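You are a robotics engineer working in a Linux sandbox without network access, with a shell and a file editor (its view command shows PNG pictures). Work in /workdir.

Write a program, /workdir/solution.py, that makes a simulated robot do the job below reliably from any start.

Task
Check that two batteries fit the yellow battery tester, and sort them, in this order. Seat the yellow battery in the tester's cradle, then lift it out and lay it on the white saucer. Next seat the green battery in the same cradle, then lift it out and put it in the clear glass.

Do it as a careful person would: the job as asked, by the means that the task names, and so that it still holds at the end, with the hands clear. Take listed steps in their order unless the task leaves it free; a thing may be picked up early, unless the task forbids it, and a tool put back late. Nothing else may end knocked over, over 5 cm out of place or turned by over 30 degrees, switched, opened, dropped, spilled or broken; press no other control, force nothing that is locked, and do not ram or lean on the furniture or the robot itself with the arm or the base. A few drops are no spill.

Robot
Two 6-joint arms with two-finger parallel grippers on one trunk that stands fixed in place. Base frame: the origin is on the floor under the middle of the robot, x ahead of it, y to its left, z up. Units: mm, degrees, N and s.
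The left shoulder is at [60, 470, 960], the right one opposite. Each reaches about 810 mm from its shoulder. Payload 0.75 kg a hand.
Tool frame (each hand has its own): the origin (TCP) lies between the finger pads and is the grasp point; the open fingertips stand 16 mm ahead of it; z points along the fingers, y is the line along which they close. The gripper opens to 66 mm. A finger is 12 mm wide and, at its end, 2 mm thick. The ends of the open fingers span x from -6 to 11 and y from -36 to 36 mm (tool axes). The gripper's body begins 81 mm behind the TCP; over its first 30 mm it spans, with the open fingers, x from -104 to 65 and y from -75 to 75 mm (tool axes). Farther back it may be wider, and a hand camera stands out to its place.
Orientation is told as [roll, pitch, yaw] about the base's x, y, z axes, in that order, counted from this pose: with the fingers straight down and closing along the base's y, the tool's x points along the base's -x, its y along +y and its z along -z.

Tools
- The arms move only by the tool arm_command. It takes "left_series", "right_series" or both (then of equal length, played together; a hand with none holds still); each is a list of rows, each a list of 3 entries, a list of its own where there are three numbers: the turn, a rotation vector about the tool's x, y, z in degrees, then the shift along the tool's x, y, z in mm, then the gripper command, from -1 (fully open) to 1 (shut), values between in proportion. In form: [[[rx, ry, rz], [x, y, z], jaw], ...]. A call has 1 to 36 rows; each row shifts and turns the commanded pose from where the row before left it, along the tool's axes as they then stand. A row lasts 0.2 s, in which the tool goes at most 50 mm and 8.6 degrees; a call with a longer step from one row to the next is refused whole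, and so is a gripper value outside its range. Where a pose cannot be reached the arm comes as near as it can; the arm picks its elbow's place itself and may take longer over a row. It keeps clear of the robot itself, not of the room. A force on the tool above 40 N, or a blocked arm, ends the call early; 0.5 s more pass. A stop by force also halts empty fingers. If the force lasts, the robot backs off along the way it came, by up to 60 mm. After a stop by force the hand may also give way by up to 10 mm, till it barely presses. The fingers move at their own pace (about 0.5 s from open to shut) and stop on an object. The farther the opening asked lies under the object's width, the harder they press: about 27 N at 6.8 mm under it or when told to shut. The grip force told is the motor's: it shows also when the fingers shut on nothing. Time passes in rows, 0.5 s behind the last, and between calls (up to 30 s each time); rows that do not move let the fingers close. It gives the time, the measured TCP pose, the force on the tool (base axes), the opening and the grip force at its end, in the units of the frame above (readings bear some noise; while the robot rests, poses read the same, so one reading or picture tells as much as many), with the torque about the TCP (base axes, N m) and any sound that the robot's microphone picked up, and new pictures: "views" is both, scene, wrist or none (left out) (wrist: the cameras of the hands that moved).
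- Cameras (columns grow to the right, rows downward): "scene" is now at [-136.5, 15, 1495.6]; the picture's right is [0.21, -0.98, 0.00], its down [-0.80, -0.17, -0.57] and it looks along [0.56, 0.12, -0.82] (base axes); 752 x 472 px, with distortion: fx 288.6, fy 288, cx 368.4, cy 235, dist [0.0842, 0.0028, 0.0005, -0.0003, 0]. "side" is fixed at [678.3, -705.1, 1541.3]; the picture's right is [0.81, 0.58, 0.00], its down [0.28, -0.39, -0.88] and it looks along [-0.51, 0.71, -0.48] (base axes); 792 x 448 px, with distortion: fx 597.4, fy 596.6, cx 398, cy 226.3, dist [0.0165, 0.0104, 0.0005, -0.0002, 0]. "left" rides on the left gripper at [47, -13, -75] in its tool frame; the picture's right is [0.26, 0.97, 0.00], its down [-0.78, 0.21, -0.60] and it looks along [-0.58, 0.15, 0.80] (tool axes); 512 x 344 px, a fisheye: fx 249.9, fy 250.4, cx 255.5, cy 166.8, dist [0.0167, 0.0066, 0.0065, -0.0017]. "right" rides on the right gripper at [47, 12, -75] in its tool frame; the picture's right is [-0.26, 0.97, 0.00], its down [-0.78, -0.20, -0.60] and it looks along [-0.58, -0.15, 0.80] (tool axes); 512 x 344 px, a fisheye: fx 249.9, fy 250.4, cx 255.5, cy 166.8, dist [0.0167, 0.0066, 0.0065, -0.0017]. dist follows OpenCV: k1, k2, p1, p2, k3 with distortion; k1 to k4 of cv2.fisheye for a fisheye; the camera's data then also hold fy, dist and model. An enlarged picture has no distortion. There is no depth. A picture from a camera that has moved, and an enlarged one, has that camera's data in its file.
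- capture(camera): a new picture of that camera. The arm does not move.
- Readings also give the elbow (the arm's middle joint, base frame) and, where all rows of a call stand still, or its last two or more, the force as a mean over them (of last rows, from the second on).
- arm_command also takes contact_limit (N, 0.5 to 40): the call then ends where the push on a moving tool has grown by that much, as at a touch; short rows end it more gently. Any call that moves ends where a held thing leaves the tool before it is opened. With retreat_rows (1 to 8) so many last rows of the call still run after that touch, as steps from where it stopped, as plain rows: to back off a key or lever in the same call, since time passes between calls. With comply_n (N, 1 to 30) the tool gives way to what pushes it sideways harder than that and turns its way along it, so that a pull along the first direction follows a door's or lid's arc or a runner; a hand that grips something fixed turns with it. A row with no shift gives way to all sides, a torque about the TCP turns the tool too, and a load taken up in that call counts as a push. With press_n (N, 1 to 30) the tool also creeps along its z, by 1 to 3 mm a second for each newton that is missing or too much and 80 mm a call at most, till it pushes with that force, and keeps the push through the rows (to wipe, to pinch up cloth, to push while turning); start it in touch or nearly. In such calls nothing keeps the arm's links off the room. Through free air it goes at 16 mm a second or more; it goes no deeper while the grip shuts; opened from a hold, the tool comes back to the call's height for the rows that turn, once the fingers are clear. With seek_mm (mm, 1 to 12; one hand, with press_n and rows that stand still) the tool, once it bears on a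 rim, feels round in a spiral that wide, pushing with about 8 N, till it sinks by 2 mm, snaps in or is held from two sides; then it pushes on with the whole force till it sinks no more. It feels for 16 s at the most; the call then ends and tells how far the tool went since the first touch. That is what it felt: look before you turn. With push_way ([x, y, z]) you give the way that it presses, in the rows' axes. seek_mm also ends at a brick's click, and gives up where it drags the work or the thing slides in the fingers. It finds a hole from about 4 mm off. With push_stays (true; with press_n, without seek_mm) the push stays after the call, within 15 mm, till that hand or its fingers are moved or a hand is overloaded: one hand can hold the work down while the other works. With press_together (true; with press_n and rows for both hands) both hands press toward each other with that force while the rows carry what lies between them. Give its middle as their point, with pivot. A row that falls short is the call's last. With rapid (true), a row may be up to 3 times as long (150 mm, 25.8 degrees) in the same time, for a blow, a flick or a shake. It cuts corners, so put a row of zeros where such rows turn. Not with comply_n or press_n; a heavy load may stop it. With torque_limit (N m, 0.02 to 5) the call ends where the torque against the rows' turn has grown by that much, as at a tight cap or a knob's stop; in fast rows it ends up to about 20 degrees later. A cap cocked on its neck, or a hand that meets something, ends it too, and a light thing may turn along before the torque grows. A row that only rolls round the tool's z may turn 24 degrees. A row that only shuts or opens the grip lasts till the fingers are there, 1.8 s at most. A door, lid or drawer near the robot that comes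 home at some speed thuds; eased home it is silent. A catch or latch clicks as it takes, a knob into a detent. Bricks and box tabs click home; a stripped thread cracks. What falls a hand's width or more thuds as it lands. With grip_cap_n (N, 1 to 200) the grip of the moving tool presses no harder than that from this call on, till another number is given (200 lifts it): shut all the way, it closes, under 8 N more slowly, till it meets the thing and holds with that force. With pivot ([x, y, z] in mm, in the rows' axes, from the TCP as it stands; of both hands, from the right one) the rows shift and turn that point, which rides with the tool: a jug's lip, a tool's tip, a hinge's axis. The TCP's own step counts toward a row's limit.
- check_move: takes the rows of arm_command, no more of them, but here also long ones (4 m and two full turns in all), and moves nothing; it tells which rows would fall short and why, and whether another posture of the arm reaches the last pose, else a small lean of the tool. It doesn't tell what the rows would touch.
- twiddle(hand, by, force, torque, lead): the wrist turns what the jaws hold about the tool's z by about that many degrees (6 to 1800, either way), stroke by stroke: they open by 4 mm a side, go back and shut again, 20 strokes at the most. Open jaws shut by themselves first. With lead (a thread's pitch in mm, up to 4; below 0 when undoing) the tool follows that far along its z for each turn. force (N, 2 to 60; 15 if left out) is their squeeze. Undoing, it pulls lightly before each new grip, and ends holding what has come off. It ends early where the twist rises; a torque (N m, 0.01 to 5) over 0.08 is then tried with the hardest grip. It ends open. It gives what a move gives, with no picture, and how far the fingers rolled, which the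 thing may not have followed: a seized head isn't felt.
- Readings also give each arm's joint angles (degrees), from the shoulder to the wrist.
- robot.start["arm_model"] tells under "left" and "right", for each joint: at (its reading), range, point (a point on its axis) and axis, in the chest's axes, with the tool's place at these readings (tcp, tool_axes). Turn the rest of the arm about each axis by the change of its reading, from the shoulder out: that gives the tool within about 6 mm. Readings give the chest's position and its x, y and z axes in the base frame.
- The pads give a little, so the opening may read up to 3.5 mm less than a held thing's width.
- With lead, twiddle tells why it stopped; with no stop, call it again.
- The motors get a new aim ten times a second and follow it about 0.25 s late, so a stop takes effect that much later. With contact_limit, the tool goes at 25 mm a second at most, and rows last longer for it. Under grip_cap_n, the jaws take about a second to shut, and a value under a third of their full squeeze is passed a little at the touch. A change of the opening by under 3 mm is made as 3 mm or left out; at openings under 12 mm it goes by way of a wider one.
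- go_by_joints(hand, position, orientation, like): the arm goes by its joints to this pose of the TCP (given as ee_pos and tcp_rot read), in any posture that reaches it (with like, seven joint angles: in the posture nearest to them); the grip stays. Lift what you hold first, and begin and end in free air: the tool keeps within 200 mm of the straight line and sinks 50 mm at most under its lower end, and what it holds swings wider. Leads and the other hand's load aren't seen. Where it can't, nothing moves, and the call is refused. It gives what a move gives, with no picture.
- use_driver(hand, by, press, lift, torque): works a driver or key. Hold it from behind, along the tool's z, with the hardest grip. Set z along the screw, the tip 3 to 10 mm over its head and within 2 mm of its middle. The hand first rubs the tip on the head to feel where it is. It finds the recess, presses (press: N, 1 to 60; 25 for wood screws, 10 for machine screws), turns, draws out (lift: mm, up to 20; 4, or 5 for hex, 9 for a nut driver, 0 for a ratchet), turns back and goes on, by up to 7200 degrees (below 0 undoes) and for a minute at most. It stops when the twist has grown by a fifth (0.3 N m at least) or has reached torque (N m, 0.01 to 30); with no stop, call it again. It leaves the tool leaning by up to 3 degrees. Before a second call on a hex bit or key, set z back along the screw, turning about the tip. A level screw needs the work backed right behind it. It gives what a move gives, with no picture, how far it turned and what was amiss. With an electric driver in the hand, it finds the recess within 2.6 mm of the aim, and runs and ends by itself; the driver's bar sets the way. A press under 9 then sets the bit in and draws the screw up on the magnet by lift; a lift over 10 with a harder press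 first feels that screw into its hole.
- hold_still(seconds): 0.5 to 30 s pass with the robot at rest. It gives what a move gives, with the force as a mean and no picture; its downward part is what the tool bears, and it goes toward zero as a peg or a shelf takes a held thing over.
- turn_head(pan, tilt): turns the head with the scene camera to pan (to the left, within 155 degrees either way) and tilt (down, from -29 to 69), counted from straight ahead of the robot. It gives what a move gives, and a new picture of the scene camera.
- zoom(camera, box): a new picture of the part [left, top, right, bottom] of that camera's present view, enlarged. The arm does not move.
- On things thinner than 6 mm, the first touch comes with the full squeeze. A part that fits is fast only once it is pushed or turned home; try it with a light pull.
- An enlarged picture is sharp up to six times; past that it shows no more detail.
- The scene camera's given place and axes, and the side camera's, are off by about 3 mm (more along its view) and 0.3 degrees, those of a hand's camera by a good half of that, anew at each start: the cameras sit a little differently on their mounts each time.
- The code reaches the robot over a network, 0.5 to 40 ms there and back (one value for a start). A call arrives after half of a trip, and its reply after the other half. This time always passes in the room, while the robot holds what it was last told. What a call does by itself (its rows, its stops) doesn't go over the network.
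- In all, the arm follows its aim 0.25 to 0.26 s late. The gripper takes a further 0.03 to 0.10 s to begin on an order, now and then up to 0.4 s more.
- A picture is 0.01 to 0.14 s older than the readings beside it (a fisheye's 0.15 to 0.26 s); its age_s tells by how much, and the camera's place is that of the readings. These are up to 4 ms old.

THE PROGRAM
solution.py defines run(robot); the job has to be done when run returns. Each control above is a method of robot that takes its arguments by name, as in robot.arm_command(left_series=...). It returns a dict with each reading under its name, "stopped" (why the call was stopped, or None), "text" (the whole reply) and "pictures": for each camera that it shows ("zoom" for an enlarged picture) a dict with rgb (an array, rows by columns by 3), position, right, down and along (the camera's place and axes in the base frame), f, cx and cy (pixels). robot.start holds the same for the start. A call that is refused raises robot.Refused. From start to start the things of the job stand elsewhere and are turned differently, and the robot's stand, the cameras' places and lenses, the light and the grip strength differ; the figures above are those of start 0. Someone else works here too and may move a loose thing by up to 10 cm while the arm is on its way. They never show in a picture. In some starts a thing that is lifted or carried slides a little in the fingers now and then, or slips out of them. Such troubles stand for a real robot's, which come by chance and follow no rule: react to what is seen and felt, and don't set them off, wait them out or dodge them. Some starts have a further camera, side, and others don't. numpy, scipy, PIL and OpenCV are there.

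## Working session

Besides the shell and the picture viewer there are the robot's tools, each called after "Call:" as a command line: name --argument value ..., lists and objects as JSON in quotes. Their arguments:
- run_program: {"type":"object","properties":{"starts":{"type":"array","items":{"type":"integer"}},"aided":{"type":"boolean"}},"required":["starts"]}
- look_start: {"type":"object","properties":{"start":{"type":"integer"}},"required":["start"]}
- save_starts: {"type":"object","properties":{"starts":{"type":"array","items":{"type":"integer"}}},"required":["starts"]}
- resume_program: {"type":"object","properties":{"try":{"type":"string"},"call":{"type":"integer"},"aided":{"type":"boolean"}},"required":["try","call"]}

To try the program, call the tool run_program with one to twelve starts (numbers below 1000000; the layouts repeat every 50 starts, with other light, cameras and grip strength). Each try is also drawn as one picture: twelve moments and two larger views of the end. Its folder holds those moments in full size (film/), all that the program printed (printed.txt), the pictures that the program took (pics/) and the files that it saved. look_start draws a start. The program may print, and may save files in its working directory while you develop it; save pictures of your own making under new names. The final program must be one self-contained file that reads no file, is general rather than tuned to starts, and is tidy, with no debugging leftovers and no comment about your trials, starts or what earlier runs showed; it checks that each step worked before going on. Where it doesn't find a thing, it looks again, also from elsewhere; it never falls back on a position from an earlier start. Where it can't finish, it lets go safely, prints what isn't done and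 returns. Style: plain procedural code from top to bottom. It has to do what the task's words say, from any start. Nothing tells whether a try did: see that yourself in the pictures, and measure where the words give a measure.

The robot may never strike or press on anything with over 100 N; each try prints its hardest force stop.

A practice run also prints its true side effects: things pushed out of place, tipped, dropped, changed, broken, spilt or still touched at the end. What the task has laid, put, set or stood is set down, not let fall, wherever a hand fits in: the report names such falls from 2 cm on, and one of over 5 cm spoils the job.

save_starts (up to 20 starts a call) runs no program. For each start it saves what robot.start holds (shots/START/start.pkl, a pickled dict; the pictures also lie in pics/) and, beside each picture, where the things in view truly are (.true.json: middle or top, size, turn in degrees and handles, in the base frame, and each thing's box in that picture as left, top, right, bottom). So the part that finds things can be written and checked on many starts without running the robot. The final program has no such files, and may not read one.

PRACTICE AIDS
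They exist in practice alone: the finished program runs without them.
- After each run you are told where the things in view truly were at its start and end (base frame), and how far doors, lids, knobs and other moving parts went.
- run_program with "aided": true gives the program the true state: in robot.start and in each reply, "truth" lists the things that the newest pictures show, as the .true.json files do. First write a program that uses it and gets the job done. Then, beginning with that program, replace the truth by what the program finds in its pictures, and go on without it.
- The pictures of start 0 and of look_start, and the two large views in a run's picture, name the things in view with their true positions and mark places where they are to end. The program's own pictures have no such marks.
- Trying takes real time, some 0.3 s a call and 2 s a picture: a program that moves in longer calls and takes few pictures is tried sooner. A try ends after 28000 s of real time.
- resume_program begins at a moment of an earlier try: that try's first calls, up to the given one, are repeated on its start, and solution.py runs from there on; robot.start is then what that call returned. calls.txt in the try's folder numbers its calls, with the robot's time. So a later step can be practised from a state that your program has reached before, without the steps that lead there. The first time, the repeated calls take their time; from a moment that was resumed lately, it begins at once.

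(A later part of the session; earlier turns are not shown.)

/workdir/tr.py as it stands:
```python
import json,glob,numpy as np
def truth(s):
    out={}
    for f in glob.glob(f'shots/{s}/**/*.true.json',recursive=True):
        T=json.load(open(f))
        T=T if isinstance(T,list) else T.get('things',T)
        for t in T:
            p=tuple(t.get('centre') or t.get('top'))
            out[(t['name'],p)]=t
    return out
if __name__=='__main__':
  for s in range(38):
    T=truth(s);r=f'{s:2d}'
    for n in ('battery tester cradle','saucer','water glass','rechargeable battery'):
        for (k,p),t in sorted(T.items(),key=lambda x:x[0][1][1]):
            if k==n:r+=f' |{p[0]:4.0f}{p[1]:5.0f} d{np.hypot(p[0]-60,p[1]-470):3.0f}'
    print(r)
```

```bash
cd /workdir && sed -n 420,800p core.py
```

```text
def hidden_pixels(world, picture, camera, name):
    """Where the arms or a held battery cover the thing."""
    solids = []
    for hand, arm in world.arms.items():
        parts = finger_solids(arm.gap) if name != "fingers" else []
        parts += [apply(world.frames[held], battery_points()) for held in world.holder
                  if world.holder[held] == hand and held != name]
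        if camera == "scene":
            parts += [box_corners(*box) for box in HAND_BODY]
            joints = apply(arm.chest, chain(arm.model, arm.joints + arm.errors)[1][1:])
            cubes = [box_corners(joint - LINK_RADIUS, joint + LINK_RADIUS) for joint in joints]
            solids += [np.vstack(link) for link in zip(cubes, cubes[1:])]
        if camera in ("scene", hand):
            solids += [apply(tool_pose(world, hand), part) for part in parts]
    room = view_of(world, camera, "room")
    return silhouette(picture, [apply(room, solid) for solid in solids])


def tester_change(world, picture, scale):
    """How much each pixel of a head camera's picture differs from the bare tester; below 0 where it is only shaded."""
    bare, bare_view = world.bare_tester
    view = view_of(world, "scene", "tester")
    marks = np.float32([pixels(bare, apply(bare_view, TESTER_BODY[4:])), pixels(picture, apply(view, TESTER_BODY[4:]))])
    now = log_colours(picture["rgb"])
    then = cv2.warpPerspective(log_colours(bare["rgb"]), cv2.getPerspectiveTransform(*marks), now.shape[1::-1])
    yellow = likeness(picture["rgb"], "tester", scale)
    top = silhouette(picture, [apply(view, TESTER_BODY[4:])]) & (yellow > 0.8)
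    if top.any():
        then += np.median((now - then)[top], axis=0)
    slack = np.ones((3, 3))
    red, _, blue = cv2.split(now - np.clip(now, cv2.erode(then, slack), cv2.dilate(then, slack)))
    change = np.clip(2 * red + 1.4 * np.maximum(abs(blue - red) - 0.15, 0), -1, 2)
    near = np.minimum(5 * cv2.GaussianBlur(np.maximum(change, 0), (0, 0), 6 * scale), 1)
    return np.minimum(change + near * (yellow - 1), 1)


def colour_of(world, picture, camera, name, scale):
    """The likeness to the thing, unknown where it is hidden or cannot be told from the tester."""
    colour = likeness(picture["rgb"], name, scale)
    if name == "yellow battery":
        body = silhouette(picture, [apply(view_of(world, camera, "tester"), TESTER_BODY)])
        comparable = camera == "scene" and (camera, "tester") in world.just_seen
        colour[body] = tester_change(world, picture, scale)[body] if comparable else np.nan
    colour[hidden_pixels(world, picture, camera, name)] = np.nan
    return colour


def measure(world, picture, camera, name):
    """Correct the estimate by the thing's outline in this picture; False if the thing is not where it is expected."""
    expected = view_of(world, camera, name)
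    if unit(expected[:3, 3])[2] < 0.35:
        return False
    size = len(world.covariance)
    slopes = np.zeros((6, size))
    for state in {camera, camera + " camera", name} & set(STATES):
        for index in range(size)[slot(state)]:
            slopes[:, index] = 100 * twist(inv(expected) @ view_of(world, camera, name, 0.01 * np.eye(size)[index]))
    eye = inv(expected)[:3, 3]
    depth_doubt, turn_doubt = {"tester": (0.003, 0.25), "fingers": (0.002, 0.2)}.get(name, (0.008, 0.8))
    spread = slopes @ world.covariance @ slopes.T + np.diag([0.25 ** 2] * 3 + [turn_doubt ** 2] * 3)
    spread[:3, :3] += np.outer(eye, eye) * depth_doubt ** 2
    gap = world.arms[camera].gap if camera in HANDS else 0
    colour = colour_of(world, picture, camera, name, drawn_outline(picture, expected, name, gap)[3])
    change, left_over, share = fit_outline(picture, colour, expected, spread, name, gap, 0.4 if camera in HANDS else 0.7)
    if share < 0.5 or change @ inv(spread) @ change > 40:
        return False
    gain = world.covariance @ slopes.T @ inv(spread)
    world.covariance -= gain @ (spread - left_over) @ gain.T
    correction = gain @ change
    for hand, arm in world.arms.items():
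        arm.errors = arm.errors + correction[slot(hand)]
    for state in world.frames:
        world.frames[state] = frame_of(world, state, correction)
    world.just_seen.add((camera, name))
    return True


def enlarge(world, camera, points):
    """An enlarged picture of these points (given in the camera's frame), at most six times."""
    lens = world.lenses[camera]
    size = np.array(lens["rgb"].shape[1::-1])
    places = np.clip(pixels(lens, points), 0, size)
    half = np.clip(np.ptp(places, axis=0) / 2 + (20 if camera in HANDS else 4), size / 12, size / 2)
    middle = np.clip((places.min(axis=0) + places.max(axis=0)) / 2, half, size - half)
    box = [int(round(edge)) for edge in (*(middle - half), *(middle + half))]
    return world.robot.zoom(camera=camera, box=box)["pictures"]["zoom"]


def look(world, camera, *names):
    """Measure these things in one picture; tells for each whether it was seen where it is expected."""
    gap = world.arms[camera].gap if camera in HANDS else 0
    views = [view_of(world, camera, name) for name in names]
    points = [apply(view, outline(name, inv(view)[:3, 3], gap)[0]) for name, view in zip(names, views)]
    picture = enlarge(world, camera, np.vstack(points))
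    return [measure(world, picture, camera, name) for name in names]


# ---------------------------------------------------------------- finding things

def face_counter(world):
    way = np.r_[np.mean(SEARCH_AREA, axis=1), COUNTER] - world.lenses["scene"]["position"]
    pan, tilt = np.degrees([np.arctan2(way[1], way[0]), np.arctan2(-way[2], norm(way[:2]))])
    world.lenses["scene"] = world.robot.turn_head(pan=float(pan), tilt=float(tilt))["pictures"]["scene"]
    assume(world, "scene camera", np.eye(4), (3, 3, 6, 0.35, 0.35, 0.35))


def ground(world, places, parts=TESTER_PARTS):
    """How high the counter, the saucer or the tester is at each place."""
    heights = np.full(len(places), COUNTER)
    if "saucer" in world.frames:
        radius = norm(places[:, :2] - world.frames["saucer"][:2, 3], axis=1)
        heights += np.interp(radius, SAUCER_RADII, SAUCER_HEIGHTS, right=0)
    if "tester" in world.frames:
        local = apply(inv(world.frames["tester"]), np.c_[places[:, :2], heights])
        for middle, half, *_ in parts:
            heights[np.all(abs(local - middle)[:, :2] < half[:2], axis=1)] = COUNTER + TESTER_HEIGHT + middle[2] + half[2]
    return heights


def likely_places(world, picture, camera, name):
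    """The poses at which the picture looks most like the thing, best first."""
    foot, level, turns = {"tester": (TESTER_HEIGHT, TESTER_HEIGHT, range(0, 360, 5)), "glass": (0, GLASS_HEIGHT, [0]),
                          "saucer": (0, SAUCER_HEIGHTS[-1], [0])}.get(name, (BATTERY_RADIUS, BATTERY_RADIUS, range(0, 180, 10)))
    room = view_of(world, camera, "room")
    scale = 0.8 * picture["f"] / (inv(room)[2, 3] - COUNTER - level)
    colour = np.nan_to_num(colour_of(world, picture, camera, name, np.clip(scale, 0.5, 5)))
    x, y = np.meshgrid(np.arange(*SEARCH_AREA[0]), np.arange(*SEARCH_AREA[1]), indexing="ij")
    relief = cv2.dilate(ground(world, np.c_[x.ravel(), y.ravel()], TESTER_PARTS[:1]).reshape(x.shape), np.ones((11, 11)))
    base = relief if name in BATTERIES else np.full(x.shape, COUNTER)
    plane = apply(room, np.c_[x.ravel(), y.ravel(), base.ravel() + level])
    from_above = sample(colour, pixels(picture, plane), 0).reshape(x.shape)
    scores = []
    for turn in turns:
        points, normals = (apply(pose(turn=(0, 0, turn)), part) for part in outline(name, np.array([1.0, 1, 2000])))
        radius = int(abs(points[:, :2]).max()) + 8
        kernel = np.zeros((2 * radius + 1, 2 * radius + 1), np.float32)
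        for offset, weight in ((-1.8, 1), (2 if name == "tester" else 3, -1)):
            cells = np.round(points + offset * normals).astype(int) + radius
            np.add.at(kernel, (cells[:, 0], cells[:, 1]), weight / len(points))
        scores.append(cv2.filter2D(from_above, -1, kernel, borderType=cv2.BORDER_CONSTANT))
    best, best_turn = np.max(scores, axis=0), np.argmax(scores, axis=0)
    if name == "glass":
        best[relief > COUNTER] = 0
    if name in world.frames and name not in BATTERIES:
        best[np.hypot(x - world.frames[name][0, 3], y - world.frames[name][1, 3]) > 220] = 0
    places = []
    while len(places) < 4 and best.max() > 0.2:
        cell = np.unravel_index(best.argmax(), best.shape)
        places.append(pose((x[cell], y[cell], base[cell] + foot), (0, 0, turns[best_turn[cell]])))
        best[np.hypot(x - x[cell], y - y[cell]) < 12] = 0
    return places


def shift_doubt(name):
    return np.array([5, 5, 0, 0, 0, 0 if name in ("glass", "saucer") else 5])


def revisit(world, camera, name):
    """Whether the thing shows about where it was."""
    if name not in world.frames:
        return False
    if (camera, name) not in world.just_seen:
        doubt(world, name, shift_doubt(name))
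        look(world, camera, name)
    return (camera, name) in world.just_seen


def search(world, camera, name):
    """Look for the thing on all of the counter that the camera sees; False if it does not show."""
    if camera == "scene":
        area = box_corners(*zip(*SEARCH_AREA, (COUNTER, COUNTER + GLASS_HEIGHT)))
        picture = enlarge(world, camera, apply(view_of(world, camera, "room"), area))
    else:
        picture = world.robot.capture(camera=camera)["pictures"][camera]
    frames, covariance = dict(world.frames), world.covariance.copy()
    for place in likely_places(world, picture, camera, name):
        assume(world, name, place, shift_doubt(name) + (1, 1, 0.2, 0.05, 0.05, 0.01))
        if look(world, camera, name)[0]:
            return True
    world.frames, world.covariance = frames, covariance
    return False


def keep_track(world, *names):
    """Bring the places of these things up to date, as far as the head camera sees them now."""
    for name in names:
        if not revisit(world, "scene", name):
            search(world, "scene", name)


def go_to_lookout(world, hand, lookout):
    x, y, height, heading = lookout if hand == "left" else np.multiply(lookout, (1, -1, 1, -1))
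    travel(world, hand, pose((x, y, COUNTER + height), (0, 0, heading)) @ FINGERS_DOWN)


def locate(world, hand, name):
    """Make sure where the thing is now; if it does not show, move the hand and look again with both cameras."""
    for lookout in (None, *LOOKOUTS):
        if lookout:
            go_to_lookout(world, hand, lookout)
        if name in BATTERIES:
            keep_track(world, "tester")
        if any(way(world, camera, name) for way in (revisit, search) for camera in ("scene", hand)):
            return
    raise LookupError(f"the {name} is not to be seen")


def insist(world, hand, name, seen):
    """End this attempt if the thing was not seen in its place, once it is found anew."""
    if not seen:
        locate(world, hand, name)
        raise RuntimeError(f"the {name} was not where it had been seen")


# ---------------------------------------------------------------- room for the hand

def distances(world, points, leave_out=()):
    """About how far each point is from the counter and the things on it."""
    nearest = points[:, 2] - COUNTER
    for name in set(THINGS) & set(world.frames) - set(world.holder) - set(leave_out):
        local = apply(inv(world.frames[name]), points)
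        radius = norm(local[:, :2], axis=1)
        if name == "tester":
            apart = np.min([np.c_[abs(local - middle)[:, :2] - half[:2], local[:, 2] - middle[2] - half[2]].max(axis=1)
                            for middle, half, *_ in TESTER_PARTS], axis=0)
        elif name == "saucer":
            apart = np.maximum(radius - SAUCER_RADII[-1], local[:, 2] - np.interp(radius, SAUCER_RADII, SAUCER_HEIGHTS))
        elif name == "glass":
            apart = np.maximum(radius - GLASS_RIM - GLASS_WALL, local[:, 2] - GLASS_HEIGHT)
        else:
            apart = np.maximum(abs(local[:, 0]) - BATTERY_HALF, norm(local[:, 1:], axis=1) - BATTERY_RADIUS)
        nearest = np.minimum(nearest, apart)
    return nearest


def counter_middle(world):
    """How far ahead of the robot the working part of the counter is."""
    return world.frames["tester"][0, 3] if "tester" in world.frames else np.mean(SEARCH_AREA[0])


def distance_from(world, hand, place):
    """How far the place is from that arm's shoulder, seen from above."""
    return norm((place - world.arms[hand].shoulder)[:2])


def awkwardness(world, hand, target, points, leave_out):
    """A cost for a pose: too little room, reaching far over the counter, a stretched arm, or mishaps in such a pose."""
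    arm = world.arms[hand]
    reach = norm(stretch(arm, target))
    if reach > FULL_REACH - 8:
        return np.inf
    placed = apply(target, points)
    wanted = np.clip((FINGER[0][0] - points[:, 2]) / 4, 0, 20)
    lack = max(0, (wanted - distances(world, placed, leave_out)).max())
    crowding = max(0, 130 - norm(placed[:, :2] - arm.shoulder[:2], axis=1).min())
    overreach = max(0, placed[:, 0].max() - counter_middle(world) - 170)
    mishaps = sum(norm(twist(inv(earlier) @ target)) < 20 for earlier in arm.troublesome)
    return (2 * lack + 0.3 * lack ** 2 + crowding + 0.5 * overreach + 0.5 * max(0, reach - EASY_REACH)
            + 15 * max(0, mishaps - 1))


def choose(world, hand, options, gap, leave_out=()):
    """The tool pose of the cheapest of the options (cost, tool pose) that the arm can take."""
    arm, points = world.arms[hand], hand_points(gap)
    rated = sorted(((cost + awkwardness(world, hand, target, points, leave_out), target) for cost, target in options),
                   key=lambda option: option[0])
    best = np.inf, None
    for cost, target in rated:
        if cost >= best[0]:
            break
        joints = posture(arm, target)
        cost += 0.02 * abs(joints[5] - arm.joints[5])
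        if abs(joints[5]) < 165 and 15 < joints[WRIST] < WRIST_LIMIT and abs(joints[3]) < 100 and cost < best[0]:
            best = cost, target
    if best[1] is None:
        raise RuntimeError("the place is out of reach")
    arm.chosen = [best[1]]
    return best[1]


# ---------------------------------------------------------------- moving

def play(world, hand, aims, gap=None):
    """Send the motors through these joint aims and wait for the arm to rest."""
    arm = world.arms[hand]
    arm.asked_gap = arm.asked_gap if gap is None else gap
    jaw = float(np.clip(1 - arm.asked_gap / 33, -1, 1))
    steps = [arm.aim]
    for aim in aims:
        step = twist(inv(forward(arm, steps[-1])) @ forward(arm, aim))
        steps += list(np.linspace(steps[-1], aim, 2 + int(max(norm(step[:3]) / 40, norm(step[3:]) / 7.5)))[1:])
    steps += [steps[-1]] * 3
    world.just_seen.clear()
    for first in range(0, len(steps) - 1, 36):
        part = steps[first:first + 37]
        moves = [twist(inv(forward(arm, before)) @ forward(arm, after)) for before, after in zip(part, part[1:])]
        reply = world.robot.arm_command(**{hand + "_series": [[move[3:].tolist(), move[:3].tolist(), jaw] for move in moves]})
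        joints = inverse(arm, read_pose(reply, hand), np.array(reply[hand + "_joint angles"])[JOINTS])
        doubt(world, hand, 0.025 * np.sqrt(abs(joints - arm.joints)))
        arm.aim, arm.joints, arm.gap = part[-1], joints, reply[hand + "_finger_gap"]
        trouble = reply["stopped"] or ("out of reach" if "out of reach" in reply["text"] else None)
        if trouble:
            arm.aim = joints
        for name in [name for name in world.holder if world.holder[name] == hand and arm.gap < 7]:
            del world.holder[name], world.frames[name]
            world.dropped.add(name)
            trouble = f"the {name} slipped out of the fingers"
        if trouble:
            raise RuntimeError(trouble)


def follow(world, hand, path):
    """Move through these true joint angles, aiming each motor past them by the lag that its friction makes."""
    arm = world.arms[hand]
    before, reached, run, aims = arm.joints, arm.joints, np.zeros(6), []
    for joints in path:
        excess = (np.arange(6) == WRIST) * np.maximum(joints - arm.errors - WRIST_LIMIT, 0)
        if excess.any():
            joints = inverse(arm, forward(arm, joints), joints - excess, [WRIST])
        step = joints - arm.errors - reached
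        step[(abs(step) < LEAST_STEP) & (step * run <= 0)] = 0
        run = np.where(run * step < 0, step, run + step)
        reached = reached + step
        aims.append(reached + arm.sag + np.sign(run) * FRICTION)
    play(world, hand, aims)
    lag = arm.aim - arm.joints
    moved = np.sign(run) * (run + arm.joints - reached) > 0.1
    arm.sag = np.where(moved, lag - np.sign(run) * FRICTION, np.clip(arm.sag, lag - FRICTION, lag + FRICTION))


def miss_of(world, hand, target):
    return apply(target, GRIP_POINT) - apply(tool_pose(world, hand), GRIP_POINT)


def go_straight(world, hand, target, pace=5.0, stiff=True):
    """Go to a nearby pose in a straight line, by about so many millimetres a row.

    With a stiff elbow this is more exact, as the elbow moves in jerks.
    """
    arm, here = world.arms[hand], tool_pose(world, hand)
    way, path = twist(inv(here) @ target), [arm.joints + arm.errors]
    count = 1 + int(max(norm(way[:3]) / pace, norm(way[3:]) / 4))
    for share in np.arange(1, count + 1) / count:
        path.append(inverse(arm, here @ pose(share * way[:3], share * way[3:]), path[-1], [ELBOW] if stiff else []))
    follow(world, hand, path[1:])


def line_up(world, hand, target, tolerance):
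    """Shift sideways until the fingertips are over their place in the target."""
    for _ in range(4):
        miss = miss_of(world, hand, target)
        if norm(miss[:2]) < tolerance:
            break
        go_straight(world, hand, raised(target, -miss[2]), pace=2)


def lower(world, hand, target, tolerance, slack=4):
    """Come down gently on a pose from just above it, with a second push if the hand stays too high."""
    line_up(world, hand, target, tolerance)
    go_straight(world, hand, target, pace=2)
    if miss_of(world, hand, target)[2] < -slack:
        go_straight(world, hand, raised(target, 1), pace=2)


def hovering(world, hand, target, height):
    """The pose from which the hand comes down so far to the target with a stiff elbow."""
    arm = world.arms[hand]
    return forward(arm, inverse(arm, raised(target, height), posture(arm, target), [ELBOW]))


def rise(world, hand, height, stiff=True):
    go_straight(world, hand, raised(tool_pose(world, hand), height), 6, stiff)


def crossing(arm, start, end, level, detour):
    """Joint angles from one pose to the other, with the fingertips no lower than the level and bowed out along x."""
    first, last = inverse(arm, start, arm.joints), posture(arm, end)
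    count = 2 + int(max((norm(end[:3, 3] - start[:3, 3]) + abs(detour)) / 16, abs(last - first).max() / 5, 2))
    path = []
    for share in np.interp(np.arange(count + 3), (0, 2, count, count + 2), (0, 1, count - 1, count)) / count:
        joints = first + share * (last - first)
```

```bash
cd /workdir && sed -n 800,1202p core.py
```

```text
        joints = first + share * (last - first)
        between = forward(arm, joints)
        shift = detour * np.sin(np.pi * share), 0, max(0, level - apply(between, GRIP_POINT)[2])
        path.append(inverse(arm, pose(shift) @ between, joints))
    return path


def travel(world, hand, target, up_first=False):
    """Go up, across and down to a pose in free air, no higher than need be; a battery is carried round the glass."""
    arm, here = world.arms[hand], tool_pose(world, hand)
    points = np.vstack([hand_points(arm.gap)] + [apply(world.frames[name], battery_points())
                                                 for name in world.holder if world.holder[name] == hand])
    heights = [apply(end, GRIP_POINT)[2] for end in (here, target)]
    wanted = np.clip(min(distances(world, apply(end, points)).min() for end in (here, target)) - 5, 15, 22)
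    ahead = (here[0, 3] + target[0, 3]) / 2 - counter_middle(world)
    detours = [0] + [detour for detour in (-30, 30, -60, 60) if world.holder and -125 < ahead + detour < 90]
    best = -np.inf, None, None
    for lift, detour in sorted(product(range(0, 161, 10), detours), key=lambda way: way[0] + 0.7 * abs(way[1])):
        level = (heights[1] if up_first else min(heights)) + lift
        ends = [raised(end, max(0, level - height)) for end, height in zip((here, target), heights)]
        path = crossing(arm, *ends, level, detour)
        room = min(distances(world, apply(forward(arm, joints), points)).min() for joints in path)
        if room > best[0] + 1 or room >= wanted:
            best = room, ends[0], path
        if room >= wanted:
            break
    _, above, path = best
    if norm(miss_of(world, hand, above)) > 5:
        go_straight(world, hand, above, 14, stiff=False)
    follow(world, hand, path)
    if norm(miss_of(world, hand, target)) > 10:
        go_straight(world, hand, target, 12, stiff=False)


def stand_back(world, hand):
    """Take the hand up and to its own side, clear of the things and of the other hand."""
    arm = world.arms[hand]
    target = pose(arm.shoulder, (0, 0, -25 if hand == "left" else 10)) @ pose((280, 0, 170)) @ FINGERS_DOWN
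    if norm(miss_of(world, hand, target)) > 80:
        travel(world, hand, target)
    return True


# ---------------------------------------------------------------- taking a battery

def grasp_options(battery, tip_drop, wanted_pitch):
    """Tool poses that hold the battery across its axis with the lowest fingertip so far under its middle."""
    axis = battery[:3, 0]
    heading = np.degrees(np.arctan2(axis[1], axis[0]))
    tips = np.vstack([solid[:4] for solid in finger_solids(2 * BATTERY_RADIUS, FINGER[:2])])
    leans = list(product((0, -7, 7, -15, 15), (0, -3.5, 3.5))) if tip_drop > 3 else [(0, 0)]
    options = []
    for flip, pitch, (roll, aside) in product((0, 180), range(-40, 41, 5), leans):
        along = pose(turn=(0, 0, heading + flip))
        target = along @ pose(turn=(roll, 0, 0)) @ pose(turn=(0, pitch, 0)) @ FINGERS_DOWN
        # A leaning hand that is to lower the battery end first takes it near the other end.
        off_middle = np.sign(pitch) * 15 * np.sign(axis @ along[:3, 0]) if wanted_pitch else 0
        turned = apply(target, tips)
        lowest = np.r_[turned.mean(axis=0)[:2], turned[:, 2].min()]
        sideways = along[:3, 1] * (tip_drop * np.tan(np.radians(roll)) + aside)
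        target[:3, 3] = battery[:3, 3] + off_middle * axis + sideways - (0, 0, tip_drop) - lowest
        options.append((0.8 * abs(abs(pitch) - wanted_pitch) + 1.2 * abs(roll) + 3 * abs(aside), target))
    return options


def in_cradle(world, name):
    """Whether both ends of the battery are between the cradle's rails and its end plates."""
    ends = apply(inv(world.frames["tester"]) @ world.frames[name], [(-BATTERY_HALF, 0, 0), (BATTERY_HALF, 0, 0)])
    return bool(np.all(abs(ends - (0, 0, BATTERY_RADIUS)) < (4.7, 29, 2.5)))


def slid(held, slide, swing):
    """The held battery's pose once it has slid along its axis and swung about the fingertips."""
    pinch = apply(inv(held), GRIP_POINT)[0]
    return held @ pose((pinch, 0, 0), (0, swing, 0)) @ pose((slide - pinch, 0, 0))


def measure_held(world, hand, name):
    """See by its two ends how the battery sits in the fingers now; tells by how much it has moved."""
    held, mount = world.frames[name], view_of(world, hand, "fingers")
    picture = enlarge(world, hand, apply(mount @ held, 1.3 * battery_points()))
    colour = colour_of(world, picture, hand, name, 1)
    best = -np.inf
    for slide, swing in product(range(-14, 15), range(-39, 40, 3)):
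        points, places, outward, scale = drawn_outline(picture, mount @ slid(held, slide, swing), name, 0)
        across = np.multiply.outer((0.6, 1.5, 3), scale * outward)
        contrast = sample(colour, places - across) - sample(colour, places + across)
        score = np.nansum(contrast[:, abs(points[:, 0]) > BATTERY_HALF - 1]) - 0.7 * abs(slide) - 0.4 * abs(swing)
        if score > best:
            best, world.frames[name] = score, slid(held, slide, swing)
    return abs(apply(world.frames[name] - held, battery_points())).max()


def pick(world, hand, name, wanted_pitch):
    arm = world.arms[hand]
    local = (inv(world.frames["tester"]) @ world.frames[name])[:3, 3]
    on_tester = np.all((TESTER_BODY[0, :2] < local[:2]) & (local[:2] < TESTER_BODY[-1, :2]))
    seated = in_cradle(world, name)
    if seated:
        world.frames[name] = world.frames["tester"] @ pose((0, local[1], BATTERY_RADIUS), (0, 0, 90))
    guide, gap = "tester" if on_tester else name, CRADLE_GAP if seated else APPROACH_GAP
    under_tips = apply(world.frames[name], fill(box_corners((-7, -gap / 2 - 2, 0), (7, gap / 2 + 2, 0)), (5, 15, 1)))
    drops = world.frames[name][2, 3] - ground(world, under_tips)
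    tip_drop = drops.min(where=drops > 1, initial=BATTERY_RADIUS) - (0.7 if on_tester else 2)
    target = choose(world, hand, grasp_options(world.frames[name], tip_drop, wanted_pitch), gap, [name])
    grasp = inv(world.frames[guide]) @ target
    if abs(arm.gap - gap) > 2:
        play(world, hand, [], gap)
    if not seated or norm(twist(inv(tool_pose(world, hand)) @ hovering(world, hand, target, 30))) > 12:
        travel(world, hand, hovering(world, hand, target, 40))
    insist(world, hand, guide, look(world, hand, "fingers", guide)[1])
    go_straight(world, hand, raised(world.frames[guide] @ grasp, 12))
    insist(world, hand, guide, look(world, hand, "fingers", guide)[1])
    if seated:
        line_up(world, hand, world.frames[guide] @ grasp, 0.9)
        go_straight(world, hand, raised(world.frames[guide] @ grasp, -3), pace=2.5)
    else:
        lower(world, hand, world.frames[guide] @ grasp, 1.5, slack=2.2)
    play(world, hand, [arm.aim] * 2, 0)
    doubt(world, "tester", NUDGE)
    if not 9 < arm.gap < 17:
        raise RuntimeError(f"the fingers did not close on the {name}")
    held = inv(tool_pose(world, hand)) @ world.frames[name]
    axis = unit(held[:3, 0] * (1, 0, 1))
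    held[:3, :3], held[1, 3] = np.c_[axis, (0, 1, 0), np.cross(axis, (0, 1, 0))], 0
    world.holder[name] = hand
    if seated:
        world.tested.add(name)
    assume(world, name, held, np.zeros(6))
    rise(world, hand, 30)


# ---------------------------------------------------------------- putting a battery down

def let_go(world, hand, name, gap):
    """Open the fingers a little, and expect the battery to lie level under them."""
    lying = tool_pose(world, hand) @ world.frames[name]
    del world.holder[name]
    heading = np.degrees(np.arctan2(lying[1, 0], lying[0, 0]))
    height = ground(world, lying[None, :3, 3], TESTER_PARTS[:1])[0] + BATTERY_RADIUS
    assume(world, name, pose((*lying[:2, 3], height), (0, 0, heading)), (2, 2, 0.2, 0.01, 0.2, 5))
    play(world, hand, [world.arms[hand].aim] * 3, gap)


def cradle_pose(world, name, flip, roll, height, ahead=0):
    """The tool's pose that holds the battery along the cradle, its underside so high over the floor."""
    held = world.frames[name]
    upright = 0 if held[2, 2] < 0 else 180
    lying = pose((ahead, 0, BATTERY_RADIUS + height), (0, 0, flip)) @ pose(turn=(upright + roll, 0, 0))
    return world.frames["tester"] @ lying @ inv(held)


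def seat(world, hand, name):
    arm = world.arms[hand]
    ways = list(product((90, -90), (0, -7, 7, -14, 14)))
    options = [(1.5 * abs(roll), cradle_pose(world, name, flip, roll, 3)) for flip, roll in ways]
    target = choose(world, hand, options, CRADLE_GAP)
    flip, roll = next(way for way, option in zip(ways, options) if option[1] is target)
    # Just short of the tester, the battery stands out against the counter.
    travel(world, hand, cradle_pose(world, name, flip, roll, 24, ahead=-46))
    insist(world, hand, "tester", look(world, hand, "tester")[0])
    measure_held(world, hand, name)
    go_straight(world, hand, hovering(world, hand, cradle_pose(world, name, flip, roll, 4), 14), 7, stiff=False)
    insist(world, hand, "tester", look(world, hand, "tester")[0])
    tips = apply(inv(world.frames["tester"]) @ cradle_pose(world, name, flip, roll, 0), hand_points(RELEASE_GAP))
    target = cradle_pose(world, name, flip, roll, max(0.5, RAIL_HEIGHT + 1.8 - tips[:, 2].min()))
    lower(world, hand, target, 1.1)
    miss = miss_of(world, hand, target)
    if norm(miss[:2]) > 3.5 or miss[2] < -4:
        raise RuntimeError(f"the {name} did not go down into the cradle")
    let_go(world, hand, name, CRADLE_GAP)
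    for _ in range(3):
        if arm.gap > CRADLE_GAP - 4:
            break
        # The fingertips are caught between the rails and would lift the tester.
        play(world, hand, [], 0)
        rise(world, hand, 3)
        play(world, hand, [arm.aim] * 3, CRADLE_GAP)
    rise(world, hand, 30)


def resting(world, name, target, level):
    """The target at the height where the held battery, or a fingertip, is just over the level."""
    points = np.vstack([apply(world.frames[name], battery_points()), *finger_solids(CRADLE_GAP, FINGER[:2])])
    return raised(target, level + 2.5 - apply(target, points)[:, 2].min())


def laying_options(world, hand, name, place, spread):
    """Tool poses that lay the held battery on a level place, or up to the spread short of it."""
    held = world.frames[name]
    outward = unit((place - world.arms[hand].shoulder) * (1, 1, 0))
    options = []
    for heading, lean in product(range(0, 360, 10), range(0, 56, 5)):
        target = pose(turn=lean * np.cross(outward, (0, 0, 1))) @ pose(turn=(0, 0, heading)) @ FINGERS_DOWN
        target = resting(world, name, pose(place - (target @ held)[:3, 3]) @ target, place[2])
        drop = (target @ held)[2, 3] - place[2] - BATTERY_RADIUS
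        options += [(2 * drop + 0.3 * lean + 0.02 * short ** 2, pose(-short * outward) @ target)
                    for short in {0, spread / 2, spread}]
    return options


def lay_on_saucer(world, hand, name):
    well = apply(world.frames["saucer"], (0, 0, SAUCER_HEIGHTS[0]))
    target = choose(world, hand, laying_options(world, hand, name, well, 22), RELEASE_GAP)
    placing = inv(world.frames["saucer"]) @ target
    travel(world, hand, hovering(world, hand, target, 35))
    insist(world, hand, "saucer", look(world, hand, "saucer")[0])
    target = world.frames["saucer"] @ placing
    go_straight(world, hand, raised(target, 10))
    lower(world, hand, target, 5)
    let_go(world, hand, name, RELEASE_GAP + 2)
    rise(world, hand, 35)


def on_saucer(world, name):
    return name in world.frames and norm((world.frames[name] - world.frames["saucer"])[:2, 3]) < SAUCER_RADII[2]


def lay_aside(world, hand):
    """Lay a battery that is still held on a free part of the counter, where the left hand reaches it."""
    for name in list(world.holder):
        places = [np.array([counter_middle(world) - short, y, COUNTER]) for short in (70, 110) for y in range(-60, 260, 20)]
        others = [world.frames[other][:3, 3] for other in THINGS if other in world.frames and other != name]
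        place = max((place for place in places if max(distance_from(world, side, place) for side in (hand, "left")) < 560),
                    key=lambda place: norm(others - place, axis=1).min())
        target = choose(world, hand, laying_options(world, hand, name, place, 0), RELEASE_GAP)
        travel(world, hand, hovering(world, hand, target, 30))
        lower(world, hand, target, 5)
        let_go(world, hand, name, RELEASE_GAP + 2)
        rise(world, hand, 35)
    return True


def glass_options(world, name):
    """Tool poses that hold the battery as low in the glass as the fingers go without touching it."""
    held = world.frames[name]
    battery = apply(held, battery_points())
    points = np.vstack([battery, hand_points(RELEASE_GAP)])
    inside = GLASS_RIM - GLASS_WALL / 2 - 2.5
    radii = (0, GLASS_FLOOR_RADIUS - 2.5, inside, inside + 1, inside + 16, inside + 30)
    floors = (GLASS_FLOOR + 1, GLASS_FLOOR + 1, GLASS_HEIGHT, GLASS_HEIGHT + 3, GLASS_HEIGHT + 10, 0)
    options = []
    for pitch in range(-35, 36, 5):
        trials = []
        for offset in range(-20, 21):
            target = pose(turn=(0, pitch, 0)) @ FINGERS_DOWN
            target[:3, 3] = (offset, 0, 0) - apply(target, GRIP_POINT)
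            placed = apply(target, points)
            target = raised(target, (np.interp(norm(placed[:, :2], axis=1), radii, floors) - placed[:, 2]).max())
            heights = apply(target, battery)[:, 2]
            trials.append((heights.min() + heights.mean() - 2 * GLASS_FLOOR + 0.1 * abs(pitch), target))
        cost, target = min(trials, key=lambda trial: trial[0])
        options += [(cost, world.frames["glass"] @ pose(turn=(0, 0, heading)) @ target) for heading in range(0, 360, 15)]
    return options


def put_in_glass(world, hand, name):
    measure_held(world, hand, name)
    target = choose(world, hand, glass_options(world, name), RELEASE_GAP, ["glass"])
    placing = inv(world.frames["glass"]) @ target
    depth = GLASS_HEIGHT - apply(placing @ world.frames[name], battery_points())[:, 2].min()
    travel(world, hand, raised(target, depth + 20), up_first=True)
    if measure_held(world, hand, name) > 4:
        raise RuntimeError(f"the {name} has slid in the fingers")
    for height in (depth + 4, 15, 0):
        insist(world, hand, "glass", look(world, hand, "glass")[0])
        line_up(world, hand, world.frames["glass"] @ placing, 1.2 + height / 30)
        go_straight(world, hand, raised(world.frames["glass"] @ placing, height), 4, stiff=not height)
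    let_go(world, hand, name, RELEASE_GAP)
    del world.frames[name]
    rise(world, hand, 15)
    rise(world, hand, 55, stiff=False)


def in_glass(world, camera, name):
    """Whether the battery's colour shows just over the middle of the glass's floor."""
    grid = np.array([(x, y, GLASS_FLOOR + 9) for x, y in product(range(-18, 19), repeat=2) if np.hypot(x, y) <= 18])
    points = apply(view_of(world, camera, "glass"), grid)
    picture = enlarge(world, camera, points)
    return np.sum(sample(colour_of(world, picture, camera, name, 1), pixels(picture, points)) > 0.4) > 70


# ---------------------------------------------------------------- the job

def survey(world, hand):
    """Find the things, and learn the arm's errors by looking at the tester from two poses."""
    face_counter(world)
    locate(world, hand, "tester")
    if world.bare_tester is None:
        view = view_of(world, "scene", "tester")
        world.bare_tester = enlarge(world, "scene", apply(view, TESTER_BODY)), view
    for name in THINGS[1:]:
        locate(world, hand, name)
    stand_back(world, "right")
    look(world, hand, "fingers")
    for heading, height in ((-45, 150), (-100, 120)):
        travel(world, hand, world.frames["tester"] @ pose((30, -20, height), (0, 0, heading)) @ FINGERS_DOWN)
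        keep_track(world, "tester")
        insist(world, hand, "tester", look(world, hand, "fingers", "tester")[1])
    return True


def fetch(world, hand, name, place):
    """Take a battery that lies too far off for the other hand, and lay it on the saucer if it is due there."""
    if name not in world.holder:
        locate(world, hand, name)
        outward = unit((world.frames[name][:3, 3] - world.arms[hand].shoulder) * (1, 1, 0))
        heading = np.degrees(np.arctan2(outward[1], outward[0]))
        travel(world, hand, pose(world.frames[name][:3, 3] - 50 * outward + (0, 0, 70), (0, 0, heading)) @ FINGERS_DOWN)
        look(world, hand, "fingers", "saucer", name)
        pick(world, hand, name, 0)
    if name in world.tested and place == "saucer":
        lay_on_saucer(world, hand, name)
    return True


def sort_battery(world, hand, name, place):
    """Do the next thing that the battery needs; True once it has been seated and is seen in its place.

    A battery that has fallen on the saucer is taken up again and laid down.
    """
    if name not in world.holder:
        tested = name in world.tested
        locate(world, hand, place if tested else "tester")
        if tested and place == "glass" and (in_glass(world, "scene", name) or in_glass(world, hand, name)):
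            return True
        locate(world, hand, name)
        if tested and place == "saucer" and on_saucer(world, name) and name not in world.dropped:
            return True
        world.dropped.discard(name)
        keep_track(world, "glass")
        from_left, from_right = (distance_from(world, side, world.frames[name][:3, 3]) for side in HANDS)
        if from_left > max(from_right, LEANING_REACH):
            stand_back(world, hand)
            fetched = persist(world, fetch, "right", name, place)
            if not withdraw(world, "right") or not (fetched or on_saucer(world, name)):
                raise LookupError(f"the {name} is not to be reached")
            return False
        pick(world, hand, name, 35 if place == "glass" and (tested or in_cradle(world, name)) else 0)
    place = place if name in world.tested else "tester"
    keep_track(world, *dict.fromkeys((place, "glass")))
    {"tester": seat, "saucer": lay_on_saucer, "glass": put_in_glass}[place](world, hand, name)
    return False


def recover(world, hand, mishaps):
    """Free the fingers of anything but a battery and take them up a little; after several mishaps, find all anew."""
    arm = world.arms[hand]
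    arm.troublesome += arm.chosen
    doubt(world, hand, JOINT_DOUBT / 5)
    if not world.holder and arm.gap > arm.asked_gap + 3:
        play(world, hand, [], arm.gap + 6)
    room = distances(world, apply(tool_pose(world, hand), hand_points(arm.gap))).min()
    if room < 15:
        rise(world, hand, 25)
    if mishaps % 3 == 0:
        go_to_lookout(world, hand, LOOKOUTS[0])
        for name in THINGS:
            if name in world.frames and name not in world.holder:
                search(world, "scene", name)


def persist(world, step, hand, *details):
    """Repeat a step until it tells that it is done; False if it has to be given up."""
    mishaps = 0
    for _ in range(ATTEMPTS):
        try:
            if mishaps:
                recover(world, hand, mishaps)
            if step(world, hand, *details):
                return True
            mishaps = 0
        except (RuntimeError, np.linalg.LinAlgError, world.robot.Refused) as trouble:
            print(f"Trying again: {trouble}")
            mishaps += 1
        except LookupError as trouble:
            print(f"Giving up: {trouble}")
            break
    return False


def withdraw(world, hand):
    """Empty the hand safely and take it out of the way."""
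    persist(world, lay_aside, hand)
    return persist(world, stand_back, hand)


def run(robot):
    world, hand = new_world(robot), "left"
    to_do = list(zip(BATTERIES, ("saucer", "glass")))
    first = to_do[0]
    if persist(world, survey, hand):
        while to_do and persist(world, sort_battery, hand, *to_do[0]):
            to_do.pop(0)
    if not to_do and not persist(world, sort_battery, hand, *first):
        to_do = [first]
    withdraw(world, hand)
    for name, place in to_do:
        if name not in world.tested:
            print(f"Not done: seating the {name} in the tester.")
        print(f"Not done: taking the {name} to the {place}.")
    if not to_do:
        print("Done: both batteries fit the tester; the yellow one is on the saucer and the green one in the glass.")
```

```bash
cd /workdir && cat dev.py && cat ed.py && python tr.py | head -60
```

```text
# ---- dev harness
import pickle, copy, traceback
np.set_printoptions(precision=1, suppress=True, linewidth=200)
_L=[]; _last={}
def _wrap(fn):
    f=globals()[fn]
    def g(world,*a,**k):
        print('>>',fn,[x for x in a if isinstance(x,(str,int,float))],'call',_last.get('n'))
        if fn=='let_go':
            b=tool_pose(world,a[0])@world.frames[a[1]]; print('   RELEASE mid',b[:3,3],'low %.1f'%apply(b,battery_points())[:,2].min(),'axis',np.round(b[:3,0]*100),'toolz',np.round(tool_pose(world,a[0])[:3,2]*100))
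        return f(world,*a,**k)
    globals()[fn]=g
for _f in ('pick','seat','lay_on_saucer','put_in_glass','search','sort_battery','recover','stand_back','let_go','travel','fetch','lay_aside'): _wrap(_f)
_fit=fit_outline
def fit_outline(picture,colour,expected,spread,name,gap,ls):
    o=_fit(picture,colour,expected,spread,name,gap,ls); _last['fit']=(o,expected,spread,gap); return o
_measure=measure
def measure(world,picture,camera,name,*a,**k):
    snap=copy.deepcopy({k:v for k,v in vars(world).items() if k not in('robot','lenses','bare_tester')})
    ok=_measure(world,picture,camera,name,*a,**k); o,e,sp,gap=_last['fit']
    print(f'  M{len(_L)} {camera} {name} {"ok" if ok else "FAIL"} share {o[2]:.2f} chi {o[0]@inv(sp)@o[0]:.0f} d',o[0],'at',world.frames[name][:3,3] if name in world.frames else '', 'err',world.arms[camera].errors if camera in HANDS else '')
    _L.append(dict(picture=picture,camera=camera,name=name,ok=ok,expected=e,spread=sp,gap=gap,view=e@pose(o[0][:3],o[0][3:]),world=dict(snap,bare_tester=world.bare_tester),lenses=dict(world.lenses)))
    return ok
_mh=measure_held
def measure_held(world,hand,name):
    o=_mh(world,hand,name); print('  held moved %.1f'%o,world.frames[name][:3,3],world.frames[name][:3,0]*100); return o
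_gs=go_straight
def go_straight(world,hand,target,*a,**k):
    o=_gs(world,hand,target,*a,**k); print('  go',apply(target,GRIP_POINT),'miss',miss_of(world,hand,target),'tilt',twist(inv(target)@tool_pose(world,hand))[3:],'F %.0f'%norm(_last['r'][hand+'_wrist_force']),'c%d'%_last['n']); return o
_follow=follow
def follow(world,hand,path):
    a=world.arms[hand];b=a.joints.copy();_follow(world,hand,path)
    print('    J want',np.array2string(path[-1]-a.errors-b,precision=2),'off',np.array2string(a.joints-path[-1]+a.errors,precision=2),'lag',np.array2string(a.aim-a.joints,precision=2),'el %.0f'%a.joints[2],'gap',a.gap)
_play=play
def play(world,hand,aims,gap=None):
    _play(world,hand,aims,gap)
    if gap is not None: print('  gap',gap,'->',world.arms[hand].gap,'F',_last['r'][hand+'_finger_force'])
_choose=choose
def choose(world,hand,*a,**k):
    o=_choose(world,hand,*a,**k); print('  choose',hand,np.round(o[:3,2]*100),posture(world.arms[hand],o),'reach %.0f'%norm(stretch(world.arms[hand],o))); return o
class _R:
    def __init__(s,r): s._r=r; s.start=r.start; s.Refused=r.Refused; _last['n']=0
    def __getattr__(s,n):
        def f(**k):
            r=getattr(s._r,n)(**k); _last['n']+=1
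            if n=='arm_command':
                _last['r']=r
                x=[l for l in r['text'].split('\n') if not l.startswith(('left_','right_','left joints','right joints','clock','chest','head'))]
                if x or r['stopped']: print('  !! call',_last['n'],r['clock'],r['stopped'],x,*[r[list(k)[0][:-6]+q] for q in ('ee_pos','finger_gap','wrist_force')])
            return r
        return f
_run=run
def run(robot):
    import io,contextlib
    buf=io.StringIO()
    try:
        with contextlib.redirect_stdout(buf):
            try: _run(_R(robot))
            except Exception: print(traceback.format_exc())
    finally:
        pickle.dump(_L,open('log.pkl','wb')); open('log.txt','w').write(buf.getvalue())
        print('\n'.join(l[:160] if l[:4]!='Done' else 'Done' for l in buf.getvalue().split('\n') if not l.startswith((' ','>>')))[-600:])
class Ed:
    def __init__(s,f): s.f=f; s.s=open(f).read()
    def sub(s,a,b,new):
        i=s.s.index(a); j=s.s.index(b,i) if b else len(s.s)
        s.s=s.s[:i]+new+s.s[j:]
    def rep(s,a,b):
        assert a in s.s,a
        s.s=s.s.replace(a,b)
    def save(s): open(s.f,'w').write(s.s)
 0 | 352  150 d433 | 412  -39 d619 | 331  260 d343 | 232  -56 d553 | 272  142 d391
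 1 | 352  200 d398 | 423   34 d567 | 257  322 d246 | 262   15 d498 | 369  308 d349
 2 | 352  150 d433 | 319 -141 d664 | 406  290 d390 | 243    9 d496 | 241  183 d339
 3 | 352  150 d433 | 410  -90 d660 | 332  335 d304 | 259   34 d479 | 252  135 d386
 4 | 352  200 d398 | 295  -62 d582 | 319  375 d276 | 236  226 d301 | 293  266 d310
 5 | 352  200 d398 | 404  -67 d638 | 385  349 d347 | 420   82 d529 | 254  341 d233
 6 | 402  150 d468 | 406 -123 d687 | 491  314 d458 | 349   71 d493 | 321  349 d288
 7 | 352  150 d433 | 371 -110 d658 | 278  344 d252 | 226  105 d401 | 424  251 d425
 8 | 352  200 d398 | 409   15 d573 | 366  314 d343 | 233  211 d311 | 294  224 d340
 9 | 352  100 d471 | 435 -126 d704 | 439  233 d447 | 227   25 d475 | 250  169 d356
10 | 352  200 d398 | 403  -84 d652 | 254  352 d227 | 244  238 d296 | 375  319 d349
11 | 402  100 d504 | 464  -95 d695 | 406  229 d422 | 350   60 d502 | 298  161 d390
12 | 352  200 d398 | 332  -31 d570 | 397  367 d352 | 238   91 d419 | 291  203 d353
13 | 352  150 d433 | 365  -52 d605 | 383  303 d364 | 247   66 d445 | 309  331 d285
14 | 352  200 d398 | 271  -62 d572 | 386  408 d332 | 397  114 d490 | 384  316 d359
15 | 352  150 d433 | 309 -115 d636 | 427  293 d407 | 296  119 d423 | 313  266 d325
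16 | 402  100 d504 | 445  -49 d646 | 362  288 d353 | 289  -59 d576 | 287  122 d415
17 | 352  200 d398 | 422  -83 d661 | 422  319 d392 | 333   81 d475 | 235  370 d202
18 | 402  150 d468 | 439  -77 d665 | 444  317 d413 | 304  193 d369 | 270  270 d290
19 | 402  200 d436 | 427  -55 d641 | 480  384 d429 | 289  102 d433 | 300  270 d312
20 | 352  200 d398 | 400  -78 d645 | 385  352 d346 | 302  124 d422 | 270  335 d250
21 | 402  100 d504 | 361 -182 d718 | 446  248 d445 | 362   -8 d565 | 317  165 d399
22 | 352  150 d433 | 277 -146 d653 | 344  275 d345 | 298   43 d489 | 282  365 d246
23 | 352  150 d433 | 292 -132 d645 | 446  339 d408 | 250   43 d467 | 329  377 d285
24 | 352  200 d398 | 370  -80 d631 | 441  351 d399 | 271  158 d377 | 260  369 d224
25 | 352  150 d433 | 428   -1 d598 | 439  260 d433 | 293   32 d496 | 319  256 d336
26 | 402  150 d468 | 459    6 d612 | 352  339 d320 | 297   55 d478 | 434  321 d403
27 | 402  100 d504 | 396 -195 d745 | 483  256 d474 | 281   74 d453 | 293  198 d358
28 | 352  200 d398 | 358  -73 d619 | 358  353 d320 | 281  141 d396 | 254  302 d257
29 | 402  200 d436 | 386  -84 d643 | 393  311 d369 | 321  131 d428 | 313  293 d309
30 | 402  150 d468 | 489  -44 d670 | 418  306 d394 | 313  -41 d570 | 325  237 d353
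31 | 352  100 d471 | 358 -166 d702 | 408  257 d408 | 266   40 d477 | 285  309 d277
32 | 352  150 d433 | 370 -107 d655 | 408  340 d371 | 223   96 d408 | 227  268 d262
33 | 352  100 d471 | 343 -174 d703 | 309  218 d354 | 416   -3 d592 | 239   73 d435
34 | 402  100 d504 | 326 -133 d659 | 425  275 d414 | 383   14 d559 | 314  110 d441
35 | 352  150 d433 | 290 -118 d631 | 297  334 d273 | 229   81 d424 | 327  249 d347
36 | 352  150 d433 | 400 -110 d672 | 399  327 d368 | 307   15 d518 | 306  247 d332
37 | 402  150 d468 | 462 -122 d716 | 453  252 d449 | 324  179 d393 | 345  253 d358
```

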